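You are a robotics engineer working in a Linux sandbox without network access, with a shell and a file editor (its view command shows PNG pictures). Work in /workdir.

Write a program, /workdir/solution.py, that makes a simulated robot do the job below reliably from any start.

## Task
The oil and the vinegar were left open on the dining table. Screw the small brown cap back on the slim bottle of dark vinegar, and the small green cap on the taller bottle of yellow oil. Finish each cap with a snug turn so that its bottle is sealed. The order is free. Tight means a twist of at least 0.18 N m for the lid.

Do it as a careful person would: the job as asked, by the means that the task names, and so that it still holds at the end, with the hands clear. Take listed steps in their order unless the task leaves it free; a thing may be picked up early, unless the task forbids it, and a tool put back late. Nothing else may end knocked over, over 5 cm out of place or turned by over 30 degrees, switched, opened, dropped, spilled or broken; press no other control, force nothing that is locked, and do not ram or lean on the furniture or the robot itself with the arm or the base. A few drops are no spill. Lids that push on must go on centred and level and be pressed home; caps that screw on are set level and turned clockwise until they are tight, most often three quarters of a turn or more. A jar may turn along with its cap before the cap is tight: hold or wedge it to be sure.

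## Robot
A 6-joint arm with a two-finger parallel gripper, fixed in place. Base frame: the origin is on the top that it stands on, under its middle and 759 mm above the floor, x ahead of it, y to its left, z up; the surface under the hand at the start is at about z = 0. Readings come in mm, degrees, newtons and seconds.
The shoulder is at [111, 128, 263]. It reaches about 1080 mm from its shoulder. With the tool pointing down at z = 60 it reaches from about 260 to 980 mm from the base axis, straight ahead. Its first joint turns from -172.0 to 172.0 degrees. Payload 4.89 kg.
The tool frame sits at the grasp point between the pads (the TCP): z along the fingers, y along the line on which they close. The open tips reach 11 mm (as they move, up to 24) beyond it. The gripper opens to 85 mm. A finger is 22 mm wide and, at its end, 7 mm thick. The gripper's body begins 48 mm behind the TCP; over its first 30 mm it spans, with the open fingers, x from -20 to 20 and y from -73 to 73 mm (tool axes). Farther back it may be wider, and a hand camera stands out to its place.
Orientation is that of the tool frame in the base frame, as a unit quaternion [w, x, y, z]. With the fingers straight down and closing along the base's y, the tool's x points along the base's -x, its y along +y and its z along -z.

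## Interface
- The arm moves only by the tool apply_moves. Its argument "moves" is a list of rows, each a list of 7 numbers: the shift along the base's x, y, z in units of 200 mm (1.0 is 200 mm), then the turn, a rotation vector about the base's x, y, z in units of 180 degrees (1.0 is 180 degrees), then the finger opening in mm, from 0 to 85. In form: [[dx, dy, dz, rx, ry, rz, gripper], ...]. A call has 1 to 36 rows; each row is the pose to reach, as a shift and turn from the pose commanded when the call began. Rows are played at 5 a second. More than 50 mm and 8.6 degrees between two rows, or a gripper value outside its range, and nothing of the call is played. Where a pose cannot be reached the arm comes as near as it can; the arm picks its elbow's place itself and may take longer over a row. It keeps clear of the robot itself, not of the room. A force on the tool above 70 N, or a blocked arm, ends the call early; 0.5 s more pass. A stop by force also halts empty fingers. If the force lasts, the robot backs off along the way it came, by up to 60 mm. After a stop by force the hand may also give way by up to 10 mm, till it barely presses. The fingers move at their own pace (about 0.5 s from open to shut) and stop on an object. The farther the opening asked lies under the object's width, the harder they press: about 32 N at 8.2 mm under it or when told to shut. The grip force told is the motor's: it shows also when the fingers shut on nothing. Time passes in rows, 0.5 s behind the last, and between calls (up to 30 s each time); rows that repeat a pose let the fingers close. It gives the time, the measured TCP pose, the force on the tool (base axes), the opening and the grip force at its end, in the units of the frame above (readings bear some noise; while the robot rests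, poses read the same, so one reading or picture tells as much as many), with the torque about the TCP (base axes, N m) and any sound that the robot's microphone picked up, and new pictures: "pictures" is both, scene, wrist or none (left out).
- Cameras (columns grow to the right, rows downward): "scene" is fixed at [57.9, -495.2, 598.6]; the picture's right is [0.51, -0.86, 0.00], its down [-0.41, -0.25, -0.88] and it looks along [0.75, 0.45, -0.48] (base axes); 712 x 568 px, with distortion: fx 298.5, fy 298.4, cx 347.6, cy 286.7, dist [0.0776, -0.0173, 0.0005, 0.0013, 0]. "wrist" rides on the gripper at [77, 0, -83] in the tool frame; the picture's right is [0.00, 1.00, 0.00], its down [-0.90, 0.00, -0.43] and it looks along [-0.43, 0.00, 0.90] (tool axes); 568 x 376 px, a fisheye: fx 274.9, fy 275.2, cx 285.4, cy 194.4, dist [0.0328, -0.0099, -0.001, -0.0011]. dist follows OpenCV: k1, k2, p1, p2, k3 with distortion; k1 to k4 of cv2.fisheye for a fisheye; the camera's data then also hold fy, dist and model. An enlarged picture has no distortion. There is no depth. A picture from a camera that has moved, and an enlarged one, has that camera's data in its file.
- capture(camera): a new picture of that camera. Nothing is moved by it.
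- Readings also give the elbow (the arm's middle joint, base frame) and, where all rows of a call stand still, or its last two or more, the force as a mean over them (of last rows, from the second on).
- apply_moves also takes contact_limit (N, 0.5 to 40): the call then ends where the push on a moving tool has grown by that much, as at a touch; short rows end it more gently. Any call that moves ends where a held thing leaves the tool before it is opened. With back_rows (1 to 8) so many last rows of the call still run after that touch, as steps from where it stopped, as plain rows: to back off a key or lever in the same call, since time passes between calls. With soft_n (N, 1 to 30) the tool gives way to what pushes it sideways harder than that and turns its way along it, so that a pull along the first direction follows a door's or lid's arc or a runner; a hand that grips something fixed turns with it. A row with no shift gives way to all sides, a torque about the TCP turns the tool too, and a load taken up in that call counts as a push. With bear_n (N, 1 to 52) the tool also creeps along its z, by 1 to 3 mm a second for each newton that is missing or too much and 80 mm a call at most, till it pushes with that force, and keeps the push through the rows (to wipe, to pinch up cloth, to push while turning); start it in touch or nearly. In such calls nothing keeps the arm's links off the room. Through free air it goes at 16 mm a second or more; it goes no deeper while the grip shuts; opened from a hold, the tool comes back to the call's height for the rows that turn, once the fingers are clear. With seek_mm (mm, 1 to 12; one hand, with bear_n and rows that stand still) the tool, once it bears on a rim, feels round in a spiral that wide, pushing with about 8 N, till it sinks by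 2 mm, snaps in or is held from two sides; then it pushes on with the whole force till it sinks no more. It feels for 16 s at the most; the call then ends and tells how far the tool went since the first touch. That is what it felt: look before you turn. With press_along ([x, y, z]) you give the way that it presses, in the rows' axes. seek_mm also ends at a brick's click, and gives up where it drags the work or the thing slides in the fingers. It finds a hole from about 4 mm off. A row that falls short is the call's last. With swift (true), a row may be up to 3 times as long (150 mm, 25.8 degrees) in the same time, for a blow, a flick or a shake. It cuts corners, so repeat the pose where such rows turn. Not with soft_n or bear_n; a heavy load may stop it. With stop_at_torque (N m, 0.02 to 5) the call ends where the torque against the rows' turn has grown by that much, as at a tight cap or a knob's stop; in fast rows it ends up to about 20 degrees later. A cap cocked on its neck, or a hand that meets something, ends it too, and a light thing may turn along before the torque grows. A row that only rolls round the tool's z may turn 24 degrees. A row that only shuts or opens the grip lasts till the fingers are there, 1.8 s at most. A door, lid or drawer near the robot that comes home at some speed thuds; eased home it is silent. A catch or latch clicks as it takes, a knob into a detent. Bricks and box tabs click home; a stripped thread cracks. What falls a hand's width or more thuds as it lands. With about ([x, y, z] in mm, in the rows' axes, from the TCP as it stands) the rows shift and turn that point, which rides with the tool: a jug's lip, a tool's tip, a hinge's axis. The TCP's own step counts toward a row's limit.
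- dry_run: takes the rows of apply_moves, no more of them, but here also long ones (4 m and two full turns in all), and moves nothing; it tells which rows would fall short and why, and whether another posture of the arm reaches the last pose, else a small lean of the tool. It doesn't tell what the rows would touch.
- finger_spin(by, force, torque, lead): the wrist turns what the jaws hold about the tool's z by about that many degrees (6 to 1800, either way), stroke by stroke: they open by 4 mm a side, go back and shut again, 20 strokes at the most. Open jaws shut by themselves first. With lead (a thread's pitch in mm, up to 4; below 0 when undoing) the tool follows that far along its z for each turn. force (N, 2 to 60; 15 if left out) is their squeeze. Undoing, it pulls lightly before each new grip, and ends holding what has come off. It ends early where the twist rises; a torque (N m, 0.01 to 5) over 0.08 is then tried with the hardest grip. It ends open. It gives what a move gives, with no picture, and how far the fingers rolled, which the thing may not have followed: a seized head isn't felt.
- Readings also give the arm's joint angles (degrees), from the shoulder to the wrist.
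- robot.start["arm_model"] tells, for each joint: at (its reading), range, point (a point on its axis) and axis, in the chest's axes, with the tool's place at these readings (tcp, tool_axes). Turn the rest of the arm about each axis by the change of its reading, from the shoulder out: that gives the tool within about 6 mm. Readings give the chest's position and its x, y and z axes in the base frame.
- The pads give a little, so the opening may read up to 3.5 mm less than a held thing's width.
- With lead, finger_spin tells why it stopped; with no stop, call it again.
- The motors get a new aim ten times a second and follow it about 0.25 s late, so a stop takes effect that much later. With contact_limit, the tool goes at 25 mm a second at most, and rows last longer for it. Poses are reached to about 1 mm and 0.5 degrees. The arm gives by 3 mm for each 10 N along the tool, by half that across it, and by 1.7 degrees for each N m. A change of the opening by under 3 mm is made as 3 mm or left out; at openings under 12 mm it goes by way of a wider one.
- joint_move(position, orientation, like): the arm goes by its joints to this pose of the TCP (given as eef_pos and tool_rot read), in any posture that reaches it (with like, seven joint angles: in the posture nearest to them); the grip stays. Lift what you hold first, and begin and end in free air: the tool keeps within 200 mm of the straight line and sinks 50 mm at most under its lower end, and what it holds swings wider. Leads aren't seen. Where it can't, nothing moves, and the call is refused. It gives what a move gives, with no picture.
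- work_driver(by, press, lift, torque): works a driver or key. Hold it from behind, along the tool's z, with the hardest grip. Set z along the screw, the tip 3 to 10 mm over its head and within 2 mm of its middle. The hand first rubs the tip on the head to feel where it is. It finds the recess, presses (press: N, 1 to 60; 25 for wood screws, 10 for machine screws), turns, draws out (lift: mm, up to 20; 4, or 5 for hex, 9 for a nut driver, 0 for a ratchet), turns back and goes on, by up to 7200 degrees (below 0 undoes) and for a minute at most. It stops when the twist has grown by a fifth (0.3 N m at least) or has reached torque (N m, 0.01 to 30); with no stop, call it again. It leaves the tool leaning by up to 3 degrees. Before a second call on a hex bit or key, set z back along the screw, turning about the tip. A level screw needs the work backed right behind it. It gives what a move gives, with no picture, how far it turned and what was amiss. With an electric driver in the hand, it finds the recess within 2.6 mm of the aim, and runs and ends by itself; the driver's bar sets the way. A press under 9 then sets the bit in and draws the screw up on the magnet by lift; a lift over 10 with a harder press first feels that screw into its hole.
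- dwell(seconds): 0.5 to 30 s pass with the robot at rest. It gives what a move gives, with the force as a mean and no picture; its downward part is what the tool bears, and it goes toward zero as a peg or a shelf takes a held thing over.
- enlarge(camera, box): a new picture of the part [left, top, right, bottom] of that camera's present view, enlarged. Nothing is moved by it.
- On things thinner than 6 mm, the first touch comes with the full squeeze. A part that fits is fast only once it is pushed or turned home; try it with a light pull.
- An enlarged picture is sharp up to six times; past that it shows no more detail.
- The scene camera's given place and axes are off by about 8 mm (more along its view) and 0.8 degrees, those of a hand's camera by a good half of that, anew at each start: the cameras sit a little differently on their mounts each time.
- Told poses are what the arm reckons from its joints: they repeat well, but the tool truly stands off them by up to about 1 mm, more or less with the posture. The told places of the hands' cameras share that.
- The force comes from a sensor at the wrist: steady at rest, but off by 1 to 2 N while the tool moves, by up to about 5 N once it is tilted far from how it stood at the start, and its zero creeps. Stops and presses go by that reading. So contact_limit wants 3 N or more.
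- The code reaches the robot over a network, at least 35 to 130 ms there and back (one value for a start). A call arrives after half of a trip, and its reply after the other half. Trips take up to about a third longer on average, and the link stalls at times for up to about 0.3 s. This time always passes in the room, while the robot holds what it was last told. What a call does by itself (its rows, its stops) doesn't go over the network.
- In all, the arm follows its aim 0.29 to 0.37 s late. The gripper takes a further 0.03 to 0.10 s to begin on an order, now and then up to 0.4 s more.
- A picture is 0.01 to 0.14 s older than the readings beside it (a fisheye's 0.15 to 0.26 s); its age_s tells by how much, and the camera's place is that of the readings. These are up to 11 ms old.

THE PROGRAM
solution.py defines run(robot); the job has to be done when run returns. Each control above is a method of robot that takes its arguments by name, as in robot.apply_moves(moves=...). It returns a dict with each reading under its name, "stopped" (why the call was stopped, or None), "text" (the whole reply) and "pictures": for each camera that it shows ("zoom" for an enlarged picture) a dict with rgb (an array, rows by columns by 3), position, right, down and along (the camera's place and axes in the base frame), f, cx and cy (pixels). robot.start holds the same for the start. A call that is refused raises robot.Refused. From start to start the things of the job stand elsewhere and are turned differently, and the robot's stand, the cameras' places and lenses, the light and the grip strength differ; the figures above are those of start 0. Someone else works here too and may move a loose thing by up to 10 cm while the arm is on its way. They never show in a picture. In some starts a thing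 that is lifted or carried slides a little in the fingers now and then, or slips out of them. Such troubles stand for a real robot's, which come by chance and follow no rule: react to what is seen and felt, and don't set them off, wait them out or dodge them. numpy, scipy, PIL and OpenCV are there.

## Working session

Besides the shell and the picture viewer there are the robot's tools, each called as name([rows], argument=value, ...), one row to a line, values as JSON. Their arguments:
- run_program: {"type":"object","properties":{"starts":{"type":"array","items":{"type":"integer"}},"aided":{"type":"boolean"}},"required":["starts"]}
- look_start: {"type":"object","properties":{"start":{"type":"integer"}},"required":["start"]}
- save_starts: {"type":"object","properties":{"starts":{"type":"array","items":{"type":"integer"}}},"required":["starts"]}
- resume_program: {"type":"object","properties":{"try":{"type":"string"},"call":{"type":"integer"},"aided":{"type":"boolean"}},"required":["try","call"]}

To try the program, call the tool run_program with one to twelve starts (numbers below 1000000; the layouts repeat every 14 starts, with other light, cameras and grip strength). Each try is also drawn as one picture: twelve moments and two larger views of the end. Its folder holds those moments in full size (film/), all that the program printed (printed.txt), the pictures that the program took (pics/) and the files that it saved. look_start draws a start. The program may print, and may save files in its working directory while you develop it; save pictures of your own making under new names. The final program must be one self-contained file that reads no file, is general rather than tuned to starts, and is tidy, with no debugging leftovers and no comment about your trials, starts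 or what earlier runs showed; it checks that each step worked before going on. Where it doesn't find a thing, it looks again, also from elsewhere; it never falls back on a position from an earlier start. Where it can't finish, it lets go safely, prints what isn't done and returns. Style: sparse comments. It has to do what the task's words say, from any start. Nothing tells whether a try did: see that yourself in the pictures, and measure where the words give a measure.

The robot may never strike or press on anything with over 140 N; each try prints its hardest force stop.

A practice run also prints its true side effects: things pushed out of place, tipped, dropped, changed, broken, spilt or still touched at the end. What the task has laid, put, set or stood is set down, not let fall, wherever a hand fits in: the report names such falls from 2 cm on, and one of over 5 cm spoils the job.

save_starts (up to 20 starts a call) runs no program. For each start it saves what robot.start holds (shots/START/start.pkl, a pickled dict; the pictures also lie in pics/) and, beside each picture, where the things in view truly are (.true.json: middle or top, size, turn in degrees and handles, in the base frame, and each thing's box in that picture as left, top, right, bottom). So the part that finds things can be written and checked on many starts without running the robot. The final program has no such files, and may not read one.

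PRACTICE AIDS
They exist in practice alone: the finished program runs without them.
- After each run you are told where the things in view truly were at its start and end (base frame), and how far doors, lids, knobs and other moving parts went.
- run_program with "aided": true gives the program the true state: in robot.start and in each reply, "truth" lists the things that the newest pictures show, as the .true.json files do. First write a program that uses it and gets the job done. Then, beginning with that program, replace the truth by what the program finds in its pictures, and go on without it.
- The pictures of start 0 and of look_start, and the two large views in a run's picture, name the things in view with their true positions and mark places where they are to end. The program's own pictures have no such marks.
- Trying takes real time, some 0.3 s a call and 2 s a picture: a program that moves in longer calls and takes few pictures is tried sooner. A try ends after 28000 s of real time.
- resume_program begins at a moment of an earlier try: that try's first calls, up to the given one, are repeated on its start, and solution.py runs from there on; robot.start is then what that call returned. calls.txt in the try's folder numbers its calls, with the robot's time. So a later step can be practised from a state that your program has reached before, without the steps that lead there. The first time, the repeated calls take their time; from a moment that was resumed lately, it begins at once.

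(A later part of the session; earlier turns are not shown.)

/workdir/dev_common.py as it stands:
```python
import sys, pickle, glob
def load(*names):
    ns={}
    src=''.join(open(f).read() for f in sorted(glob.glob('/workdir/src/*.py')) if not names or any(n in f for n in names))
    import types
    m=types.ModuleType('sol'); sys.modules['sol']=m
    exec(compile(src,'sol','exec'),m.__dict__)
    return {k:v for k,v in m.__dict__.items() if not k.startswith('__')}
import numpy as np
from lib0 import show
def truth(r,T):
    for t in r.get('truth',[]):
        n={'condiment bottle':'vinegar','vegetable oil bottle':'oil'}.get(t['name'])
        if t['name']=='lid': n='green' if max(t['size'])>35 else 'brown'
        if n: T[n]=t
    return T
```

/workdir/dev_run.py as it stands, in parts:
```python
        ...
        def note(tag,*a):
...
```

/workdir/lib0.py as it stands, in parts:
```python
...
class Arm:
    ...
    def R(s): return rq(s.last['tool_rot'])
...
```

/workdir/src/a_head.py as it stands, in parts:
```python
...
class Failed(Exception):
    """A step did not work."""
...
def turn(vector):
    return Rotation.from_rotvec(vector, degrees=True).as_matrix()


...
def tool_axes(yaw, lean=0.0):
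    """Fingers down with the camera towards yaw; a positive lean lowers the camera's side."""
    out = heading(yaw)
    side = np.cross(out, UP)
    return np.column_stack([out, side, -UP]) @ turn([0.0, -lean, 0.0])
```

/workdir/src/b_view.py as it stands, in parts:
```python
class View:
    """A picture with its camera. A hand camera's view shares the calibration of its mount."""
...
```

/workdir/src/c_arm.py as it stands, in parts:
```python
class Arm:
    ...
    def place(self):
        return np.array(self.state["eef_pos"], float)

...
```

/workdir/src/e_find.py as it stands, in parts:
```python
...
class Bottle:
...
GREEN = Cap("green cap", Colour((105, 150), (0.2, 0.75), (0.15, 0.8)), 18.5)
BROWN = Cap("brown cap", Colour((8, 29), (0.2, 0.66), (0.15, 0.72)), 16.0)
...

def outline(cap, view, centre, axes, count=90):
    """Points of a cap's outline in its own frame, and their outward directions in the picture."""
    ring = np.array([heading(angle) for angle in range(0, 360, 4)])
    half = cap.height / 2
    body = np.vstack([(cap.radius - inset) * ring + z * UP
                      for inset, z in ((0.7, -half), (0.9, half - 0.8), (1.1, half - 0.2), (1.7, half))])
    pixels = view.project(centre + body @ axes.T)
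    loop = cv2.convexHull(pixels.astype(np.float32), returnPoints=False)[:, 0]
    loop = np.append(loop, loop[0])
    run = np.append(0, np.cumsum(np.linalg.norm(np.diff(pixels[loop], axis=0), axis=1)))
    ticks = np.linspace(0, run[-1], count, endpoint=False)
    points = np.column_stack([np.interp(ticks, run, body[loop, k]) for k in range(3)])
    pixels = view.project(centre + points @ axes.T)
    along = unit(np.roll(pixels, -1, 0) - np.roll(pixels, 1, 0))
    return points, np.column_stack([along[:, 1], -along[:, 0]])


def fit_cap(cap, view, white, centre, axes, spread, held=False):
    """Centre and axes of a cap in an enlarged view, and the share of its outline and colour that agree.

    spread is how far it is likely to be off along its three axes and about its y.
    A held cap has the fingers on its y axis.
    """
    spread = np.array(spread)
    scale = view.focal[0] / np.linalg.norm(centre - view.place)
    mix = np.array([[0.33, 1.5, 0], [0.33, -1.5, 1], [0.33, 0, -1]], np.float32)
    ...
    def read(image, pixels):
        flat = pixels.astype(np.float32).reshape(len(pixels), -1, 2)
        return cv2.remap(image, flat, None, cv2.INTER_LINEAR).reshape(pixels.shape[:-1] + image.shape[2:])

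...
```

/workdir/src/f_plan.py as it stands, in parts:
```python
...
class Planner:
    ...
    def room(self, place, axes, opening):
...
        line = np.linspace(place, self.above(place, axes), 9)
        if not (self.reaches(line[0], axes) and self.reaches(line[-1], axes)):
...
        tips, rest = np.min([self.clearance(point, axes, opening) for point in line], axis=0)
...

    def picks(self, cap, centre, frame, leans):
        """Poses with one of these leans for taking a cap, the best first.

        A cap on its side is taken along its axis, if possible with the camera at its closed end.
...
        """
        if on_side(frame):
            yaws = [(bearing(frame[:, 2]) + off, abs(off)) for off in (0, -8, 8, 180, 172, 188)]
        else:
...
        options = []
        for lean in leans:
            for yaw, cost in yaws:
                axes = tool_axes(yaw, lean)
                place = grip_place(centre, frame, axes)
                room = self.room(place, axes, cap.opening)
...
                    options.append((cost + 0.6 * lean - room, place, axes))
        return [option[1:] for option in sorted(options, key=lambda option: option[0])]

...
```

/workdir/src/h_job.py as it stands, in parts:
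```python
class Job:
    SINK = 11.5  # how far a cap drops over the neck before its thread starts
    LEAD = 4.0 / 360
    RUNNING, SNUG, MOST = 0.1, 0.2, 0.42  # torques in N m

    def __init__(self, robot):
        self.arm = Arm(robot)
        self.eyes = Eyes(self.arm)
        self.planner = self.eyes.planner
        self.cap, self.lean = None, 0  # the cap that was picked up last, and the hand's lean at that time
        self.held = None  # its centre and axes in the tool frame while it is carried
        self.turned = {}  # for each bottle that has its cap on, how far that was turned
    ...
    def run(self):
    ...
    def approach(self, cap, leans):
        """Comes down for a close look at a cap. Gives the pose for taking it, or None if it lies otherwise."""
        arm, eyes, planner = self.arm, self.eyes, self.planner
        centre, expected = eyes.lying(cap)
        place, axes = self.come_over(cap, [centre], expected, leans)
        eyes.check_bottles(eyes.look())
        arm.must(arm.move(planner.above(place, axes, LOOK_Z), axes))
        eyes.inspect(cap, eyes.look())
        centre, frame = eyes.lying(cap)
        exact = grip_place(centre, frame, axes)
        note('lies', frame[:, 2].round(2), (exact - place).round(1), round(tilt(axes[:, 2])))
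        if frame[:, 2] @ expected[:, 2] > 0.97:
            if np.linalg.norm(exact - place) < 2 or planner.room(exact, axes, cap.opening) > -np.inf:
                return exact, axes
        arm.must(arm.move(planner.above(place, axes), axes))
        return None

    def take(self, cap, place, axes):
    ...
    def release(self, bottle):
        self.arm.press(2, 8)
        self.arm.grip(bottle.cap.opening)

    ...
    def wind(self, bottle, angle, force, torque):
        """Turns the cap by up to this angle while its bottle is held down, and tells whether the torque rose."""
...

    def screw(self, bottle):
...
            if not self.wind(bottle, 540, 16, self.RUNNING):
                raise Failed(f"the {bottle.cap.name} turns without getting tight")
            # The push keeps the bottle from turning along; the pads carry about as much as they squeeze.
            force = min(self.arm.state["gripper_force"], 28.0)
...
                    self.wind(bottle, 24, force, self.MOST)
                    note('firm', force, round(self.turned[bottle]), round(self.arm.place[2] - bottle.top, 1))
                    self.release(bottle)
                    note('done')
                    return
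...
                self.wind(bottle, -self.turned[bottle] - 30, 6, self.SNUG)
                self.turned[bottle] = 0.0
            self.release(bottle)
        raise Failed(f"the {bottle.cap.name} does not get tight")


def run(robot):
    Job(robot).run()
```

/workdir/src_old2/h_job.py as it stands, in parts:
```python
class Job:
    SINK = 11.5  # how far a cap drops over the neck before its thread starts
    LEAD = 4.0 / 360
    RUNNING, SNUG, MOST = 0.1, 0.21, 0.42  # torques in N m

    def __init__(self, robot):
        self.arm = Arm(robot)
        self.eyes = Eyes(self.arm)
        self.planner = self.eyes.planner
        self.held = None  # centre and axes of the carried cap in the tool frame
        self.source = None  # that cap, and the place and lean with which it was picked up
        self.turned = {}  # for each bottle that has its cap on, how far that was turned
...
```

```bash
cd /workdir
python - <<'E'
def sub(f,a,b,n=1):
    s=open(f).read(); assert s.count(a)>=1,(f,a); open(f,'w').write(s.replace(a,b) if n==0 else s.replace(a,b,n))
h='src/h_job.py'
s=open(h).read(); a=s.index("    def screw("); b=s.index("def run(robot)")
s=s[:a]+'''    def screw(self, bottle):
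        """Runs the cap down, turns it till the torque shows that it is tight, and a little further."""
        for _ in range(6):
            before = self.turned[bottle]
            if not self.wind(bottle, 540, 16, self.RUNNING):
                raise Failed(f"the {bottle.cap.name} turns without getting tight")
            # The push keeps the bottle from turning along; the pads carry about as much as they squeeze.
            force = min(self.arm.state["gripper_force"], 28.0)
            if self.turned[bottle] > 150:
                if self.wind(bottle, 35, force, self.SNUG):
                    self.wind(bottle, 24, force, self.MOST)
                    note('firm', force, round(self.turned[bottle]), round(self.arm.place[2] - bottle.top, 1))
                    self.release(bottle)
                    note('done')
                    return
            elif self.turned[bottle] < before + 15:
                # It binds early: back it off and start the thread anew.
                self.wind(bottle, -self.turned[bottle] - 30, 6, self.SNUG)
                self.turned[bottle] = 0.0
            self.release(bottle)
        raise Failed(f"the {bottle.cap.name} does not get tight")


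'''+s[b:]
s=s.replace("0.1, 0.21, 0.42","0.1, 0.2, 0.42")
open(h,'w').write(s)
p='src/f_plan.py'
sub(p,'''                room = self.room(place, axes, cap.opening)
                if room is not None:
                    options.append((cost + 0.6 * lean - room, place, axes))
''','''                room = self.room(place, axes, cap.opening)
                if room > -np.inf and lean == LAY_LEAN:
                    room += self.room(place, tool_axes(yaw, TAKE_LEAN), cap.opening)
                if room > -np.inf:
                    options.append((cost + 0.6 * lean - room, place, axes))
''')
sub(p,'''"""A score for the way down to a pose, or None if it is not free. The fingertips go by feel."""''','''"""A score for the way down to a pose, minus infinity if it is not free. The fingertips go by feel."""''')
sub(p,'''            return None
        tips''','''            return -np.inf
        tips''')
sub(p,"rest > 8 else None","rest > 8 else -np.inf")
sub(p,'''if possible with the camera at its closed end.
''','''if possible with the camera at its closed end.
        Where a cap is laid on its side, the hand must be able to take it so.
''')
sub(h,"cap.opening) is not None:","cap.opening) > -np.inf:")
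E
cat > t_lie2.py <<'E'
from dev_common import *
import sys,time
ns=load(); import sol
from sol import *
sol.note=lambda *a:None
L=[l for f in sorted(glob.glob('runs/03[02]_*/looks.pkl')) for l in pickle.load(open(f,'rb')) if l['truth'] and l['truth']['tilt'] in (0,180) and np.linalg.norm(np.array(l['truth']['centre'][:2])-l['prior'])<15]
L=[l for l in L if l['truth']['tilt']==180][::3]+[l for l in L if l['truth']['tilt']==0][::4]
src=open('src/e_find.py').read()
for ins in (0.7,0.35,0.0):
    exec(src[src.index('def outline'):src.index('def fit_cap')].replace('((0.7, -half)',f'(({ins}, -half)'),sol.__dict__); R={0:[],180:[]}
    for l in L:
        z=View.__new__(View); z.__dict__.update(l['zoom']); cap=GREEN if l['cap']=='green' else BROWN; t=l['truth']['tilt']
        R[t].append(int(100*fit_cap(cap,z,l['white'],at(l['prior'],9),turn([t,0,0]),(8,8,.01,.01))[2]))
    print(ins,R)
E
python t_lie2.py; grep -n -B8 -A3 "not seen in the hand\|not where it was" runs/032_start81/log.txt | grep -v "^--" | cut -c1-170
```

```text
0.7 {0: [98, 100, 95, 98, 98, 92, 100, 97, 93, 98, 94, 96, 97, 95, 92, 100, 96], 180: [81, 81, 80, 82, 78, 88, 90, 73, 84, 83, 73]}
0.35 {0: [98, 96, 98, 83, 66, 95, 98, 95, 98, 100, 97, 95, 94, 98, 94, 98, 96], 180: [87, 82, 88, 80, 87, 94, 77, 82, 73, 78, 93]}
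0.0 {0: [73, 67, 81, 61, 65, 70, 67, 93, 85, 80, 93, 93, 73, 95, 83, 81, 67], 180: [86, 93, 92, 85, 92, 82, 92, 94, 92, 91, 94]}
320-held [ 4.9  1.5 17.5] 3.0 0.0 true [ 5.6  0.5 18.2] t3
321-3      t=531.9 p=58.2,773.4,314.3 yaw=-100.5 tl=35.4 F=1.3,-0.5,1 M=0.02,0.17,0.13 w=36.5 vege [60.0, 780.0, 137.0] y171.0 t0 | lid [59.0, 779.0, 296.0] y-106.0 t3 
322-2      t=533.0 p=59,774.3,302.9 yaw=-100.5 tl=35.3 F=1.3,-0.9,0.8 M=0.06,0.18,0.15 w=36.5 vege [60.0, 780.0, 137.0] y171.0 t0 | lid [60.0, 780.0, 285.0] y-106.0 t3 
323-8c     t=534.8 p=59.2,774.1,288.6 yaw=-100.6 tl=35.4 F=1.7,-1.6,1.1 M=0.15,0.2,0.14 w=35.9 vege [60.0, 779.0, 137.0] y171.0 t0 | lid [60.0, 780.0, 271.0] y-105.0 t0 s
324-4bsp   t=536.4 p=59.1,773.6,288.5 yaw=-100.6 tl=35.6 F=1.84,-2.25,6.39 M=0.04,0.24,0.16 w=35.9 vege [60.0, 779.0, 137.0] y172.0 t0 | lid [60.0, 779.0, 271.0] y-105.0 
325-pecks 0 [  0.4  -0.4 -10.6] 
326-1      t=537.3 p=59.1,773.6,288.5 yaw=-100.6 tl=35.6 F=1.87,-2.47,7.92 M=0.05,0.21,0.15 w=35.9 vege [60.0, 779.0, 137.0] y172.0 t0 | lid [60.0, 779.0, 271.0] y-105.0 
327-fit 0.61 
328:> Trouble: the green cap is not seen in the hand. 
329-3      t=539.2 p=59.2,773.8,320 yaw=-100.6 tl=35.0 F=1.3,-0.3,0.8 M=-0.01,0.18,0.14 w=35.9 vege [60.0, 779.0, 137.0] y172.0 t0 | lid [60.0, 779.0, 302.0] y-105.0 t0 
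330-2      t=540.4 p=59.2,773.7,334.8 yaw=-100.6 tl=35.0 F=1.2,-0.7,0.2 M=0.09,0.17,0.13 w=35.9 vege [60.0, 779.0, 137.0] y172.0 t0 | lid [60.0, 779.0, 317.0] y-105.0 t1 
331-12     t=543.6 p=260.7,522.7,469.6 yaw=-124.5 tl=0.2 F=-0.2,0.5,0.1 M=-0.06,-0.04,0.01 w=35.9 lid [258.0, 518.0, 452.0] y-130.0 t36 
453-2      t=749.2 p=469.3,372.9,59.4 yaw=-146.4 tl=22.9 F=0.8,-0.3,1.6 M=0.01,0.16,0.06 w=44.3  
454-2      t=750.3 p=469.6,371.6,60.3 yaw=-146.6 tl=23.1 F=0.5,0.2,1.6 M=-0.05,0.13,0.03 w=44.3  
455-9c     t=752.8 p=480.8,380.7,27.6 yaw=-146.6 tl=23.0 F=1.1,-0.5,1.6 M=0.03,0.22,0.08 w=44.3  
456-3      t=754.3 p=480.8,380.6,27.7 yaw=-146.6 tl=23.0 F=1.04,-0.57,1.78 M=0.01,0.2,0.1 w=31.3  
457-grip 23.5 23 
458-11     t=757.3 p=373.1,307.5,334.6 yaw=-146.6 tl=23.0 F=0.9,0,0.6 M=0,0.15,0.05 w=31.3 lid [376.0, 310.0, 316.0] y-76.0 t0 
459-17     t=761.5 p=621,775.1,335.6 yaw=-133.6 tl=23.0 F=0.7,-0.7,1.3 M=0.05,0.15,0.08 w=31.3 lid [623.0, 777.0, 317.0] y-60.0 t1 
460-1      t=762.4 p=621.1,774.9,335.9 yaw=-133.6 tl=23.0 F=0.58,-0.64,1.1 M=0.05,0.14,0.07 w=31.3 lid [623.0, 777.0, 317.0] y-60.0 t1 
461:> Trouble: the vinegar bottle is not where it was seen. 
462-15     t=766.7 p=260,522.8,469.8 yaw=-124.7 tl=0.3 F=-0.1,0.4,0.4 M=-0.06,0.01,0.02 w=31.3 lid [257.0, 519.0, 451.0] y-50.0 t22 | lid [61.0, 777.0, 268.0] y-19.0 t0 
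463-1      t=767.6 p=260.2,523,469.8 yaw=-124.7 tl=0.3 F=0.11,0.14,0.26 M=-0.03,0.03,0.02 w=31.3 lid [258.0, 519.0, 451.0] y-50.0 t22 | lid [61.0, 777.0, 268.0] y-19.0 t0
464-14     t=771.4 p=389.9,594.2,440.2 yaw=-30.6 tl=0.2 F=-0.5,-0.3,0.5 M=0.06,-0.08,0.01 w=31.3 lid [394.0, 592.0, 422.0] y46.0 t20 | lid [61.0, 777.0, 268.0] y-19.0 t0 
```

```bash
cd /workdir && wc -l src/*.py && cat src/a_head.py src/b_view.py src/c_arm.py src/d_calib.py
```

```text
   63 src/a_head.py
  101 src/b_view.py
  199 src/c_arm.py
   50 src/d_calib.py
  225 src/e_find.py
  108 src/f_plan.py
  174 src/g_eyes.py
  278 src/h_job.py
 1198 total
"""Screws the brown cap on the vinegar bottle and the green cap on the oil bottle.

Lengths are in mm and angles in degrees, in the base frame unless said otherwise.
"""
from dataclasses import dataclass
from itertools import combinations

import cv2
import numpy as np
from scipy import ndimage
from scipy.optimize import least_squares
from scipy.spatial.transform import Rotation

UP = np.array([0.0, 0.0, 1.0])
SAFE_Z = 335.0  # height of the TCP at which a held cap passes over both bottles
HOVER = 77.5  # height of the TCP over a bottle while its mouth and the held cap are measured
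LOOK_Z = 140.0  # height of the TCP for a close look at the table
TAKE_LEAN, LAY_LEAN = 35, -50  # taken with one and laid down with the other, a cap makes a quarter turn


class Failed(Exception):
    """A step did not work."""


def unit(v):
    return v / np.linalg.norm(v, axis=-1, keepdims=True)


def wrap(angle):
    return (angle + 180.0) % 360.0 - 180.0


def heading(angle):
    return np.array([np.cos(np.radians(angle)), np.sin(np.radians(angle)), 0.0])


def bearing(v):
    return np.degrees(np.arctan2(v[1], v[0]))


def at(xy, z):
    return np.array([xy[0], xy[1], z], float)


def turn(vector):
    return Rotation.from_rotvec(vector, degrees=True).as_matrix()


def turn_vector(matrix):
    return Rotation.from_matrix(matrix).as_rotvec(degrees=True)


def tilt(axis):
    """The angle between an axis and the vertical."""
    return np.degrees(np.arccos(min(1.0, abs(axis[2]))))


def tool_axes(yaw, lean=0.0):
    """Fingers down with the camera towards yaw; a positive lean lowers the camera's side."""
    out = heading(yaw)
    side = np.cross(out, UP)
    return np.column_stack([out, side, -UP]) @ turn([0.0, -lean, 0.0])


class View:
    """A picture with its camera. A hand camera's view shares the calibration of its mount."""

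    def __init__(self, picture, mount=None):
        self.rgb = picture["rgb"].astype(np.float32)
        self.told_place = np.array(picture["position"], float)
        told = np.column_stack([picture[key] for key in ("right", "down", "along")])
        self.told_axes = Rotation.from_matrix(told).as_matrix()
        self.focal = np.array([picture["f"], picture.get("fy", picture["f"])])
        self.centre = np.array([picture["cx"], picture["cy"]]) - 0.5
        self.model = picture.get("model")
        self.dist = picture.get("dist")
        self.mount = np.zeros(6) if mount is None else mount
        self.usable = np.ones(self.rgb.shape[:2], np.float32)

    @property
    def place(self):
        return self.told_place + self.told_axes @ self.mount[:3]

    @property
    def axes(self):
        return self.told_axes @ turn(self.mount[3:])

    def project(self, points):
        local = (points - self.place) @ self.axes
        depth = np.maximum(local[..., 2:], 1e-3)
        flat = local[..., :2] / depth
        r2 = np.maximum((flat ** 2).sum(-1, keepdims=True), 1e-12)
        if self.model == "fisheye":
            angle = np.arctan(np.sqrt(r2))
            flat = flat * angle * np.polyval([*self.dist[::-1], 1], angle ** 2) / np.sqrt(r2)
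        elif self.model == "radial":
            k1, k2, p1, p2, k3 = self.dist
            r2 = np.minimum(r2, 3.0)
            x, y = flat[..., :1], flat[..., 1:]
            flat = flat * np.polyval([k3, k2, k1, 1], r2) + np.concatenate(
                [2 * p1 * x * y + p2 * (r2 + 2 * x * x), p1 * (r2 + 2 * y * y) + 2 * p2 * x * y], -1)
        return flat * self.focal + self.centre

    def rays(self, pixels):
        """Directions of a hand camera's pixels."""
        flat = (pixels - self.centre) / self.focal
        if self.model == "fisheye":
            bent = angle = np.maximum(np.linalg.norm(flat, axis=-1, keepdims=True), 1e-9)
            for _ in range(5):
                angle = bent / np.polyval([*self.dist[::-1], 1], angle ** 2)
            flat = flat * np.tan(np.minimum(angle, 1.5)) / bent
        return unit(np.concatenate([flat, np.ones_like(flat[..., :1])], -1)) @ self.axes.T

    def ground(self, pixels, z=0.0):
        rays = self.rays(pixels)
        return self.place + rays * (z - self.place[2]) / rays[..., 2:]

    def sample(self, image, points):
        """Values of an image of this view at points in space; zero outside of it."""
        pixels = self.project(points)
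        count = pixels[..., 0].size
        grid = np.full((count // 1024 + 1, 1024, 2), -9.0, np.float32)
        grid.reshape(-1, 2)[:count] = np.clip(pixels.reshape(-1, 2), -9, 9999)
        values = cv2.remap(image, grid, None, cv2.INTER_LINEAR)
        return values.reshape(-1, *image.shape[2:])[:count].reshape(points.shape[:-1] + image.shape[2:])

    def sees(self, points):
        return self.sample(self.usable, points) > 0.99

    def hide_hand(self, place, axes, opening):
        """Marks the fingers and the lens's dark corners as unusable."""
        rows, columns = np.indices(self.usable.shape)
        rays = self.rays(np.dstack([columns, rows]))
        free = rays @ self.axes[:, 2] > np.cos(np.radians(57))
        eye, rays = (self.place - place) @ axes, rays @ axes
        for x in (15.0, 0.0, -15.0):
            hit = eye + rays * (x - eye[0]) / np.minimum(rays[..., :1], -1e-6)
            y, z = np.abs(hit[..., 1]), hit[..., 2]
            tips = 32.0 if opening < 80 else 20.0
            free &= ~((z < tips) & (y < 85) & ((y > opening / 2 - 9) | (z < -30)))
        self.usable = free.astype(np.float32)

    def cloth(self):
        bright, dim = self.rgb.max(-1), self.rgb.min(-1)
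        return (bright > 110) & (dim > 0.7 * bright)

    def white(self):
        """The tablecloth's colour in this picture."""
        pixels = self.rgb[self.cloth() & (self.usable > 0)]
        if len(pixels) < 500:
            return np.full(3, 200.0, np.float32)
        return np.median(pixels[pixels[:, 1] >= np.median(pixels[:, 1])], axis=0)


def table_direction(views, arm):
    """The azimuth in which the tablecloth runs farthest from the robot's stand."""
    azimuths = np.arange(-150.0, 151.0, 3.0)
    points = np.array([[arm.around(a, r, 0.0) for r in range(350, 1201, 15)] for a in azimuths])
    seen = sum(view.sees(points).astype(float) for view in views)
    white = sum(view.sample(view.cloth().astype(np.float32), points) * view.sees(points) for view in views)
    share = ndimage.uniform_filter((white + 0.04) / (seen + 0.1), (3, 9))
    run = (share * np.minimum.accumulate(np.minimum(share, 0.5), axis=1))[:, 12:].mean(1)
    return azimuths[np.argmax(ndimage.gaussian_filter1d(run, 5, mode="constant"))]


class Arm:
    """Moves the tool and knows where the links of the arm are."""

    UPPER, FORE, WRIST, HAND = 425.0, 392.0, 100.0, 242.0
    ELBOW_OFFSET, WRIST_OFFSET = 7.0, 134.0
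    ROLL_LIMIT = 168.0
    # Spheres (x, y, z, radius) in the tool frame: body, wrist flange and camera.
    BODY = np.array([[0, 0, -z, 44] for z in range(100, 261, 20)]
                    + [[0, y, -z, 25] for y in (-25, 0, 25) for z in (60, 80)]
                    + [[45, 0, -105, 22], [65, 0, -100, 24], [82, 0, -95, 27]], float)

    def __init__(self, robot):
        self.robot = robot
        self.state = robot.start
        self.opening = 85.0
        self.hub = np.add(robot.start["chest position"], robot.start["arm_model"]["point"][0])

    @property
    def place(self):
        return np.array(self.state["eef_pos"], float)

    @property
    def axes(self):
        return Rotation.from_quat(np.roll(self.state["tool_rot"], -1)).as_matrix()

    @property
    def pose(self):
        return self.place, self.axes

    @property
    def torque(self):
        """The torque against a clockwise turn, as the sensor reads it."""
        return self.state["moment"][2]

    def around(self, azimuth, radius, z):
        return at(self.hub + radius * heading(azimuth), z)

    def polar(self, place):
        offset = np.asarray(place)[:2] - self.hub[:2]
        return bearing(offset), np.linalg.norm(offset)

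    def facing(self, place):
        """The first joint's angle with the wrist above this place."""
        azimuth, radius = self.polar(place)
        return azimuth - np.degrees(np.arcsin(min(1.0, self.WRIST_OFFSET / radius)))

    def yaw_for(self, place, roll):
        return self.facing(place) + 180.0 - roll

    def posture(self, place, axes):
        """Spare reach, roll of the last joint, and the elbow and three wrist points."""
        wrist3 = place - self.HAND * axes[:, 2]
        out = heading(self.facing(wrist3))
        side = np.cross(UP, out)
        along = unit(np.cross(axes[:, 2], side))
        wrist2 = wrist3 - self.WRIST * along
        wrist1 = wrist2 - (self.WRIST_OFFSET - self.ELBOW_OFFSET) * side
        root = self.hub + self.ELBOW_OFFSET * side
        span = np.linalg.norm(wrist1 - root)
        ahead = (wrist1 - root) / span
        foot = (span ** 2 + self.UPPER ** 2 - self.FORE ** 2) / (2 * span)
        rise = np.sqrt(max(self.UPPER ** 2 - foot ** 2, 0.0))
        elbow = root + foot * ahead + rise * np.cross(ahead, side)
        roll = np.degrees(np.arctan2(along @ axes[:, 1], -along @ axes[:, 0]))
        spare = min(self.UPPER + self.FORE - span, span - 200.0)
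        return spare, roll, (elbow, wrist1, wrist2, wrist3)

    def spheres(self, place, axes, opening):
        """Centres and radii that cover forearm, wrist and hand; the last four are the fingertips."""
        elbow, wrist1, wrist2, wrist3 = self.posture(place, axes)[2]
        side, along = unit(wrist2 - wrist1), unit(wrist3 - wrist2)
        links = np.vstack([np.linspace(elbow, wrist1, 14),
                           np.linspace(wrist1 - 20 * side, wrist2, 7),
                           np.linspace(wrist2 - 20 * along, wrist3, 6)])
        half = opening / 2
        finger = (52, -68, 21), (half / 2 + 30, -48, 19), (half + 12, -25, 16), (half + 6, -5, 13), (half + 3, 12, 12)
        hand = np.vstack([self.BODY, [[0, sign * y, z, r] for y, z, r in finger for sign in (-1, 1)]])
        return (np.vstack([links, place + hand[:, :3] @ axes.T]),
                np.concatenate([np.full(len(links), 45.0), hand[:, 3]]))

    def rows(self, poses, origin):
        """The rows that lead through these poses from the pose origin."""
        rows, last = [], np.zeros(3)
        for place, axes in poses:
            vector = turn_vector(axes @ origin[1].T)
            if np.linalg.norm(vector - last) > 180:
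                vector -= 360 * unit(vector)
            rows.append([*map(float, (place - origin[0]) / 200), *map(float, vector / 180), float(self.opening)])
            last = vector
        return rows

    def play(self, rows, **options):
        """Plays rows and tells whether they ran to their end."""
        self.state = self.robot.apply_moves(moves=rows, **options)
        return not self.state["stopped"] and "out of reach" not in self.state["text"]

    def stand(self, rows=2, **options):
        return self.play([[0.0] * 6 + [float(self.opening)]] * rows, **options)

    def grip(self, opening):
        self.opening = opening
        self.stand(3)
        return self.state["width"]

    def way(self, start, goal, swing=False, step=35.0):
        """Poses along a line, or an arc around the base; the last joint stays inside its range."""
        (place0, axes0), (place1, axes1) = start, goal
        (azimuth0, radius0), (azimuth1, radius1) = self.polar(place0), self.polar(place1)
        guess = self.facing(place1) - self.facing(place0) - self.posture(*goal)[1] + self.posture(*start)[1]
        yawed = guess + wrap(bearing(axes1[:, 1]) - bearing(axes0[:, 1]) - guess)
        rest = turn_vector(turn(-yawed * UP) @ axes1 @ axes0.T)
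        length = np.linalg.norm(place1 - place0)
        if swing:
            length = np.linalg.norm([np.radians(azimuth1 - azimuth0) * max(radius0, radius1),
                                     radius1 - radius0, place1[2] - place0[2]])
        count = int(max(length / step, (abs(yawed) + np.linalg.norm(rest)) / 7.5)) + 1
        poses = []
        for t in np.arange(1, count + 1) / count:
            place = place0 + t * (place1 - place0)
            if swing:
                place = self.around(azimuth0 + t * (azimuth1 - azimuth0), radius0 + t * (radius1 - radius0), place[2])
            poses.append((place, turn(t * yawed * UP) @ turn(t * rest) @ axes0))
        return poses

    def follow(self, poses, **options):
        origin = self.pose
        for first in range(0, len(poses), 20):
            part = poses[first:first + 20]
            if not self.play(self.rows(part + part[-1:] * (first + 20 >= len(poses)), origin), **options):
                return False
            origin = part[-1]
        return True

    def move(self, place, axes=None, step=35.0, **options):
        goal = np.asarray(place, float), self.axes if axes is None else axes
        return self.follow(self.way(self.pose, goal, step=step), **options)

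    def settle(self, place, axes):
        """Moves to a pose and takes out what is left of the error."""
        for _ in range(3):
            self.must(self.move(place, axes))
            if np.linalg.norm(self.place - place) < 0.6 and np.linalg.norm(turn_vector(axes @ self.axes.T)) < 0.5:
                break

    def can_follow(self, poses):
        if min(self.posture(*pose)[0] for pose in poses) < 2:
            return False
        few = poses[::-1][::len(poses) // 34 + 1][::-1]
        try:
            return "would fall short" not in self.robot.dry_run(moves=self.rows(few, self.pose))["text"]
        except self.robot.Refused:
            return False

    def rise(self):
        """Lifts the hand over the bottles; at the end of its reach it draws in as well."""
        if self.place[2] < SAFE_Z - 3:
            azimuth, radius = self.polar(self.place)
            while self.posture(self.around(azimuth, radius, SAFE_Z), self.axes)[0] < 5 and radius > 600:
                radius -= 5
            self.must(self.move(self.around(azimuth, radius, SAFE_Z)))

    def route(self, goal, onward=()):
        """A way above the bottles to a pose, round the camera's mast if need be, or None."""
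        for detour in (None, (760, 430), (620, 350), (450, 560), (330, 450)):
            stops = [self.pose, goal]
            if detour:
                corners = [self.around(self.polar(end[0])[0], *detour) for end in stops]
                roll = np.clip(self.posture(*goal)[1], -150, 150)
                stops[1:1] = [(corner, tool_axes(self.yaw_for(corner, roll))) for corner in corners]
            poses = [pose for leg in zip(stops, stops[1:]) for pose in self.way(*leg, swing=True)]
            if self.can_follow(poses + list(onward)):
                return poses
        return None

    def travel(self, place, axes):
        self.rise()
        poses = self.route((place, axes))
        if not poses:
            raise Failed("the arm found no way")
        self.must(self.follow(poses))

    def must(self, done):
        if not done:
            raise Failed(self.state["stopped"] or "the arm fell short of a pose")

    def press(self, force, rows=4):
        """Bears down with the held cap and gives way sideways, so that the bottle stands flat."""
        self.stand(rows, bear_n=force, soft_n=1, press_along=[0, 0, -1])

    def twist(self, angle, force, torque):
        """Turns clockwise about the vertical while bearing down. Gives the angle and whether the torque rose."""
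        count = int(abs(angle) / 6.5) + 1
        rows = [[0, 0, 0, 0, 0, float(-angle * k / count / 180), 0] for k in [*range(1, count + 1), count]]
        before = bearing(self.axes[:, 1])
        done = self.play(rows, bear_n=force, soft_n=1, press_along=[0, 0, -1], stop_at_torque=float(torque))
        rose = "torque" in (self.state["stopped"] or "")
        self.must(done or rose)
        return wrap(before - bearing(self.axes[:, 1])), rose

def plane(centre, half, step, z):
    """A square grid of points, with x along its columns."""
    ticks = np.arange(-half, half + step / 2, step)
    x, y = np.meshgrid(centre[0] + ticks, centre[1] + ticks)
    return np.dstack([x, y, np.full_like(x, z)])


def vertex(before, middle, after):
    return 0.5 * (before - after) / min(before - 2 * middle + after, -1e-9)


def peak(score):
    """Column, row and height of the highest point, to a fraction of a cell."""
    inner = score[1:-1, 1:-1]
    row, column = np.add(np.unravel_index(np.argmax(inner), inner.shape), 1)
    shift = np.clip([vertex(*score[row, column - 1:column + 2]), vertex(*score[row - 1:row + 2, column])], -1, 1)
    return np.array([column, row]) + shift, score[row, column]


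def cloth_matches(first, second, step=2.0, size=15, reach=10):
    """Pixels of two views that show the same spots of the tablecloth's print."""
    middle = (first.place + second.place) / 2
    grid = plane(middle, 1.1 * min(first.place[2], second.place[2]) + 100, step, 0.0)
    images = [cv2.GaussianBlur(np.log(v.sample(v.rgb.min(-1), grid) + 40), (0, 0), 1.0) for v in (first, second)]
    good = first.sees(grid) & second.sees(grid)
    good = ndimage.minimum_filter(good, 2 * (size + reach) + 3, mode="constant")
    for view in (first, second):
        good &= cv2.blur(view.sample(view.cloth().astype(np.float32), grid), (2 * size, 2 * size)) > 0.6
    corners = cv2.goodFeaturesToTrack(images[0], 60, 0.03, size, mask=good.astype(np.uint8), blockSize=size)
    pairs = []
    for x, y in [] if corners is None else corners[:, 0].astype(int):
        wide = size + reach
        score = cv2.matchTemplate(images[1][y - wide:y + wide + 1, x - wide:x + wide + 1],
                                  images[0][y - size:y + size + 1, x - size:x + size + 1], cv2.TM_CCOEFF_NORMED)
        found, height = peak(score)
        if height > 0.88:
            pairs.append([first.project(grid[y, x]), second.project(grid[y, x] + at((found - reach) * step, 0))])
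    return np.array(pairs).reshape(-1, 2, 2)


def calibrate(mount, matches):
    """Sets the hand camera's offset on its mount so that all views agree about the tablecloth."""
    def misfit(values):
        mount[:] = values
        gaps = [(a.ground(pixels[:, 0]) - b.ground(pixels[:, 1]))[:, :2].ravel() for a, b, pixels in matches]
        return np.concatenate([*gaps, values[:3] / 5.0, values[3:] / 0.5])

    mount[:] = least_squares(misfit, mount.copy(), loss="cauchy", f_scale=0.7, diff_step=None).x
```

```bash
cd /workdir && cat src/e_find.py src/f_plan.py
```

```text
def band(value, low, high, soft):
    """One between low and high, fading to zero within soft outside."""
    return np.clip(np.minimum(value - low, high - value) / soft + 1, 0, 1).astype(np.float32)


@dataclass(frozen=True)
class Colour:
    """Ranges of hue, saturation and value, with the tablecloth as white."""
    hue: tuple
    saturation: tuple
    value: tuple

    def match(self, view, white=None):
        white = view.white() if white is None else white
        hue, saturation, value = cv2.split(cv2.cvtColor(view.rgb / white, cv2.COLOR_RGB2HSV))
        middle, half = np.mean(self.hue), np.ptp(self.hue) / 2
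        return (band(wrap(hue - middle), -half, half, 6) * band(saturation, *self.saturation, 0.08)
                * band(value, *self.value, 0.1))


@dataclass(frozen=True)
class Cap:
    name: str
    colour: Colour
    radius: float
    height: float = 18.0

    @property
    def patch(self):
        """Height and radius of the patch of colour that is seen from above."""
        return 12.0, self.radius

    @property
    def opening(self):
        return 2 * self.radius + 12


@dataclass(frozen=True)
class Bottle:
    name: str
    colour: Colour
    patch: tuple
    cap: Cap
    top: float
    rim: tuple
    collar: float
    outline: tuple


GREEN = Cap("green cap", Colour((105, 150), (0.2, 0.75), (0.15, 0.8)), 18.5)
BROWN = Cap("brown cap", Colour((8, 29), (0.2, 0.66), (0.15, 0.72)), 16.0)
VINEGAR = Bottle("vinegar bottle", Colour((-180, 180), (0, 1), (0, 0.28)), patch=(125.0, 28.0), cap=BROWN,
                 top=233.0, rim=(10.0, 12.7), collar=14.5, outline=((0, 33), (150, 33), (200, 17), (238, 17)))
OIL = Bottle("oil bottle", Colour((37, 58), (0.4, 1), (0.25, 0.75)), patch=(155.0, 40.0), cap=GREEN,
             top=273.0, rim=(13.6, 15.1), collar=16.8, outline=((0, 50), (205, 50), (250, 20), (278, 20)))
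BOTTLES = (VINEGAR, OIL)


def disc(inner, outer, step):
    reach = int(outer / step) + 1
    radius = step * np.hypot(*np.mgrid[-reach:reach + 1, -reach:reach + 1])
    kernel = band(radius, inner + step / 2 if inner else -step, outer - step / 2, step)
    return kernel / kernel.sum()


def cloth_share(views, floor, kernel):
    """How much of the table round each point of a grid is bare white cloth."""
    cloth = seen = 0.0
    for view in views:
        visible = view.sees(floor).astype(np.float32)
        cloth = cloth + visible * view.sample(view.cloth().astype(np.float32), floor)
        seen = seen + visible
    return cv2.filter2D(cloth, -1, kernel) / (cv2.filter2D(seen, -1, kernel) + 0.05)


def summits(grid, score, apart, least):
    """Places and heights of the separate peaks of a score, the highest first."""
    tops = (score == ndimage.maximum_filter(score, apart)) & (score > least)
    order = np.argsort(-score[tops])
    return list(zip(grid[tops][order, :2], score[tops][order]))


def spot(thing, views, centre, half, step=4.0):
    """Likely places of a thing on the table, the best first, by its patch of colour."""
    z, radius = thing.patch
    grid = plane(centre, half, step, z)
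    core, around = disc(0, 0.8 * radius, step), disc(1.4 * radius, 2.0 * radius, step)
    score = weight = 0.0
    for view in views:
        match = view.sample(thing.colour.match(view), grid)
        visible = cv2.filter2D(view.sees(grid).astype(np.float32), -1, core) > 0.95
        score = score + visible * (cv2.filter2D(match, -1, core) - 1.5 * cv2.filter2D(match, -1, around))
        weight = weight + visible
    on_table = cloth_share(views, plane(centre, half, step, 0.0), disc(0, 70, step))
    return summits(grid, score / (weight + 0.4) * band(on_table, 0.4, 9, 0.15), int(60 / step), 0.15)


def slopes(image, step, blur, level):
    """The gradient of an image, with all clear edges about equally strong."""
    smooth = cv2.GaussianBlur(image, (0, 0), blur / step)
    dy, dx = np.gradient(smooth, step)
    scale = np.hypot(dx, dy) + level
    return dx / scale, dy / scale


def arc(radius, step, middle=0.0, half=180.0):
    """Kernel of a thin arc around a bearing, and the directions out of its centre."""
    reach = int(radius / step) + 3
    y, x = step * np.mgrid[-reach:reach + 1, -reach:reach + 1]
    distance = np.hypot(x, y) + 1e-6
    kernel = band(distance, radius, radius, 1.5 * step) * (np.abs(wrap(np.degrees(np.arctan2(y, x)) - middle)) <= half)
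    return kernel / kernel.sum(), x / distance, y / distance


def edge_score(gradient, radius, step, middle=0.0, half=180.0):
    """How well an arc at each place follows an edge that rises outwards."""
    kernel, x, y = arc(radius, step, middle, half)
    return cv2.filter2D(gradient[0], -1, kernel * x) + cv2.filter2D(gradient[1], -1, kernel * y)


def find_mouth(bottle, view, white, guess, step=0.2):
    """The axis of an open neck in an enlarged view, by its dark rim and its coloured collar, and its score."""
    grid = plane(guess, 40, step, bottle.top - 1.0)
    near = bearing(view.place - at(guess, 0))
    gradient = slopes(np.log(view.sample(view.rgb.max(-1), grid) + 20), step, 0.25, 0.4)
    inner = -edge_score(gradient, bottle.rim[0], step)
    outer = edge_score(gradient, bottle.rim[1], step, near + 180, 80)
    tint = view.sample(bottle.cap.colour.match(view, white), grid - 16 * UP)
    collar = cv2.filter2D(tint, -1, arc(bottle.collar, step, near, 75)[0])
    found, score = peak((inner + outer + 0.5 * collar) * view.sees(grid))
    return grid[0, 0, :2] + found * step, score


def outline(cap, view, centre, axes, count=90):
    """Points of a cap's outline in its own frame, and their outward directions in the picture."""
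    ring = np.array([heading(angle) for angle in range(0, 360, 4)])
    half = cap.height / 2
    body = np.vstack([(cap.radius - inset) * ring + z * UP
                      for inset, z in ((0.7, -half), (0.9, half - 0.8), (1.1, half - 0.2), (1.7, half))])
    pixels = view.project(centre + body @ axes.T)
    loop = cv2.convexHull(pixels.astype(np.float32), returnPoints=False)[:, 0]
    loop = np.append(loop, loop[0])
    run = np.append(0, np.cumsum(np.linalg.norm(np.diff(pixels[loop], axis=0), axis=1)))
    ticks = np.linspace(0, run[-1], count, endpoint=False)
    points = np.column_stack([np.interp(ticks, run, body[loop, k]) for k in range(3)])
    pixels = view.project(centre + points @ axes.T)
    along = unit(np.roll(pixels, -1, 0) - np.roll(pixels, 1, 0))
    return points, np.column_stack([along[:, 1], -along[:, 0]])


def fit_cap(cap, view, white, centre, axes, spread, held=False):
    """Centre and axes of a cap in an enlarged view, and the share of its outline and colour that agree.

    spread is how far it is likely to be off along its three axes and about its y.
    A held cap has the fingers on its y axis.
    """
    spread = np.array(spread)
    scale = view.focal[0] / np.linalg.norm(centre - view.place)
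    mix = np.array([[0.33, 1.5, 0], [0.33, -1.5, 1], [0.33, 0, -1]], np.float32)
    shades = cv2.GaussianBlur(view.rgb, (0, 0), 0.2 * scale) @ mix
    level = cv2.GaussianBlur(shades[..., 0], (0, 0), 2 * scale)[..., None] + 15
    dy, dx = (slope / level for slope in np.gradient(shades, 1 / scale, axis=(0, 1)))
    tint = cap.colour.match(view, white)

    def read(image, pixels):
        flat = pixels.astype(np.float32).reshape(len(pixels), -1, 2)
        return cv2.remap(image, flat, None, cv2.INTER_LINEAR).reshape(pixels.shape[:-1] + image.shape[2:])

    def contrast(pixels, normals):
        """Change of brightness and colour along these directions; a darker outside counts less."""
        rise = read(dx, pixels) * normals[..., :1] + read(dy, pixels) * normals[..., 1:]
        rise[..., 0] = np.maximum(rise[..., 0], -0.5 * rise[..., 0])
        return np.linalg.norm(rise, axis=-1)

    def pose(values):
        return centre + axes @ values[:3], axes @ turn([0.0, values[3], 0.0])

    def drawn(values, points):
        middle, frame = pose(values)
        return view.project(middle + points @ frame.T)

    def visible(values):
        points, normals = outline(cap, view, *pose(values))
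        keep = np.abs(points[:, 1]) < (0.9 if held else 2) * cap.radius
        return points[keep], normals[keep]

    ticks = [step * np.arange(-int(2 * s / step), int(2 * s / step) + 1) for s, step in zip(spread, (0.7, 0.7, 1, 4))]
    shifts = np.stack(np.meshgrid(*ticks[:3]), -1).reshape(-1, 3)
    best = -np.inf, None
    for angle in ticks[3]:
        trials = np.column_stack([shifts, np.full(len(shifts), angle)])
        points, normals = visible(np.array([0, 0, 0, angle]))
        pixels = view.project(centre + (shifts[:, None] + points @ turn([0.0, angle, 0.0]).T) @ axes.T)
        edges = contrast(pixels, normals)
        score = (edges / (edges + 0.5) + 0.5 * read(tint, pixels - 2.5 * scale * normals)).mean(1)
        score -= 0.01 * ((trials / spread) ** 2).sum(1)
        best = max(best, (score.max(), tuple(trials[np.argmax(score)])))
    values = np.array(best[1])
    for width in (1.2, 0.8, 0.6):
        points, normals = visible(values)
        lines = drawn(values, points)[:, None] + scale * np.linspace(-width, width, 31)[:, None] * normals[:, None]
        edges = contrast(lines, normals[:, None])
        found, clear = lines[np.arange(len(lines)), np.argmax(edges, axis=1)], edges.max(1) > 0.25

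        def misfit(trial):
            gaps = ((drawn(trial, points) - found) * normals).sum(1) / scale
            return np.concatenate([gaps * clear / 0.25, 0.5 * trial / spread])

        fit = least_squares(misfit, values, loss="soft_l1")
        values, agree = fit.x, np.mean(clear & (np.abs(fit.fun[:-4]) < 2))
    inside = [read(tint, drawn(values, points) - depth * scale * normals) for depth in (1.3, 3.0)]
    return *pose(values), min(agree, 0.4 + np.maximum(*inside).mean())


def hollow(cap, view, white, centre, end):
    """Tells whether the end of a cap that faces the camera is open: its far rim is much brighter than the inside."""
    away = centre - view.place
    away = unit(away - end * (away @ end))
    ring = np.array([turn(angle * end) @ away for angle in range(-50, 51, 5)])
    points = centre + end * cap.height / 2 + (cap.radius - np.arange(0.4, 7.0, 0.3))[:, None, None] * ring
    light = view.sample(view.rgb.max(-1), points) + 5
    rim = np.median(light * (view.sample(cap.colour.match(view, white), points) > 0.9), axis=1)[:8].max()
    note('hollow', round(rim / np.median(light[10:]), 2))
    return rim > 2.0 * np.median(light[10:])


def on_side(frame):
    return abs(frame[2, 2]) < 0.5


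def grip_place(centre, frame, axes):
    """The TCP for taking a cap from the table, with the fingertips just clear of it when the cap lies flat."""
    sine = np.sin(np.radians(LAY_LEAN)) if on_side(frame) else -axes[2, 0]
    return centre - axes @ [8 * sine, 0.0, 19.2]


class Planner:
    """Chooses poses of the hand that the arm reaches and that keep clear of the bottles."""

    SPARE = 8.0
    ROLLS = np.arange(-160, 161, 5)

    def __init__(self, arm, places):
        self.arm = arm
        self.places = places

    def clearance(self, place, axes, opening, skip=None):
        """The gaps that the bottles leave for the fingertips and for the rest of the robot."""
        centres, radii = self.arm.spheres(place, axes, opening)
        gaps = np.full(len(radii), np.inf)
        for bottle in BOTTLES:
            if bottle is not skip and bottle in self.places:
                heights = np.linspace(0, bottle.outline[-1][0], 20)
                widths = np.interp(heights, *zip(*bottle.outline))
                across = np.linalg.norm(centres[:, :2] - self.places[bottle], axis=1)[:, None] - widths
                gaps = np.minimum(gaps, np.hypot(np.maximum(across, 0), centres[:, 2:] - heights).min(1) - radii)
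        return gaps[-4:].min(), gaps[:-4].min()

    def reaches(self, place, axes):
        spare, roll, joints = self.arm.posture(place, axes)
        return spare >= self.SPARE and abs(roll) <= self.arm.ROLL_LIMIT and min(z for *_, z in joints) > 150

    def axes(self, place, roll, lean):
        return tool_axes(self.arm.yaw_for(place, roll), lean)

    @staticmethod
    def above(place, axes, z=SAFE_Z):
        """The place at height z on the way in, which runs along the fingers but not flatter than 1 in 2."""
        slant = axes[:2, 2] / axes[2, 2]
        slant /= max(1.0, 2 * np.linalg.norm(slant))
        return at(place[:2] + slant * (z - place[2]), z)

    def least_lean(self, bottle, place):
        """The smallest lean with which the hand can hold a cap over a bottle and see its mouth."""
        high = at(place, max(bottle.top + HOVER, SAFE_Z) + 15)
        for lean in range(5, TAKE_LEAN + 1):
            if self.reaches(high, self.axes(high, 0, lean)):
                return lean
        raise Failed(f"the {bottle.name} is out of reach")

    def roll_over(self, bottle, place, lean):
        """The roll with the most room for setting a cap on a bottle."""
        low, high = at(place, bottle.top + 5), at(place, max(bottle.top + HOVER, SAFE_Z))
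        options = [(min(*self.clearance(low, self.axes(low, roll, lean), 50, bottle), 25) - 0.05 * abs(roll), roll)
                   for roll in self.ROLLS[2:-2:2] if self.reaches(high, self.axes(high, roll, lean))]
        if not options:
            raise Failed(f"the {bottle.name} is out of reach with this grip")
        return max(options)[1]

    def room(self, place, axes, opening):
        """A score for the way down to a pose, minus infinity if it is not free. The fingertips go by feel."""
        line = np.linspace(place, self.above(place, axes), 9)
        if not (self.reaches(line[0], axes) and self.reaches(line[-1], axes)):
            return -np.inf
        tips, rest = np.min([self.clearance(point, axes, opening) for point in line], axis=0)
        return 2 * min(tips, 8) + 20 * np.log(min(rest, 40)) if tips > -5 and rest > 8 else -np.inf

    def picks(self, cap, centre, frame, leans):
        """Poses with one of these leans for taking a cap, the best first.

        A cap on its side is taken along its axis, if possible with the camera at its closed end.
        Where a cap is laid on its side, the hand must be able to take it so.
        """
        if on_side(frame):
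            yaws = [(bearing(frame[:, 2]) + off, abs(off)) for off in (0, -8, 8, 180, 172, 188)]
        else:
            yaws = [(self.arm.yaw_for(centre, roll), 0.02 * abs(roll)) for roll in range(-165, 166, 10)]
        options = []
        for lean in leans:
            for yaw, cost in yaws:
                axes = tool_axes(yaw, lean)
                place = grip_place(centre, frame, axes)
                room = self.room(place, axes, cap.opening)
                if room > -np.inf and lean == LAY_LEAN:
                    room += self.room(place, tool_axes(yaw, TAKE_LEAN), cap.opening)
                if room > -np.inf:
                    options.append((cost + 0.6 * lean - room, place, axes))
        return [option[1:] for option in sorted(options, key=lambda option: option[0])]

    def stroke(self, bottle, place):
        """Lean, first roll and last roll of the longest free turn of the hand round a cap."""
        options = []
        for lean in range(0, 31, 3):
            poses = [self.axes(place, roll, lean) for roll in self.ROLLS]
            free = [self.reaches(place + 30 * UP, axes) and min(self.clearance(place, axes, 50, bottle)) > 8
                    for axes in poses]
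            for run, in ndimage.find_objects(ndimage.label(free)[0]):
                first, last = self.ROLLS[run][[0, -1]]
                options.append((min(last - first, 100) - 3 * lean, lean, first, last))
        if not options or max(options)[3] - max(options)[2] < 25:
            raise Failed(f"no room to turn the {bottle.cap.name}")
        return max(options)[1:]
```

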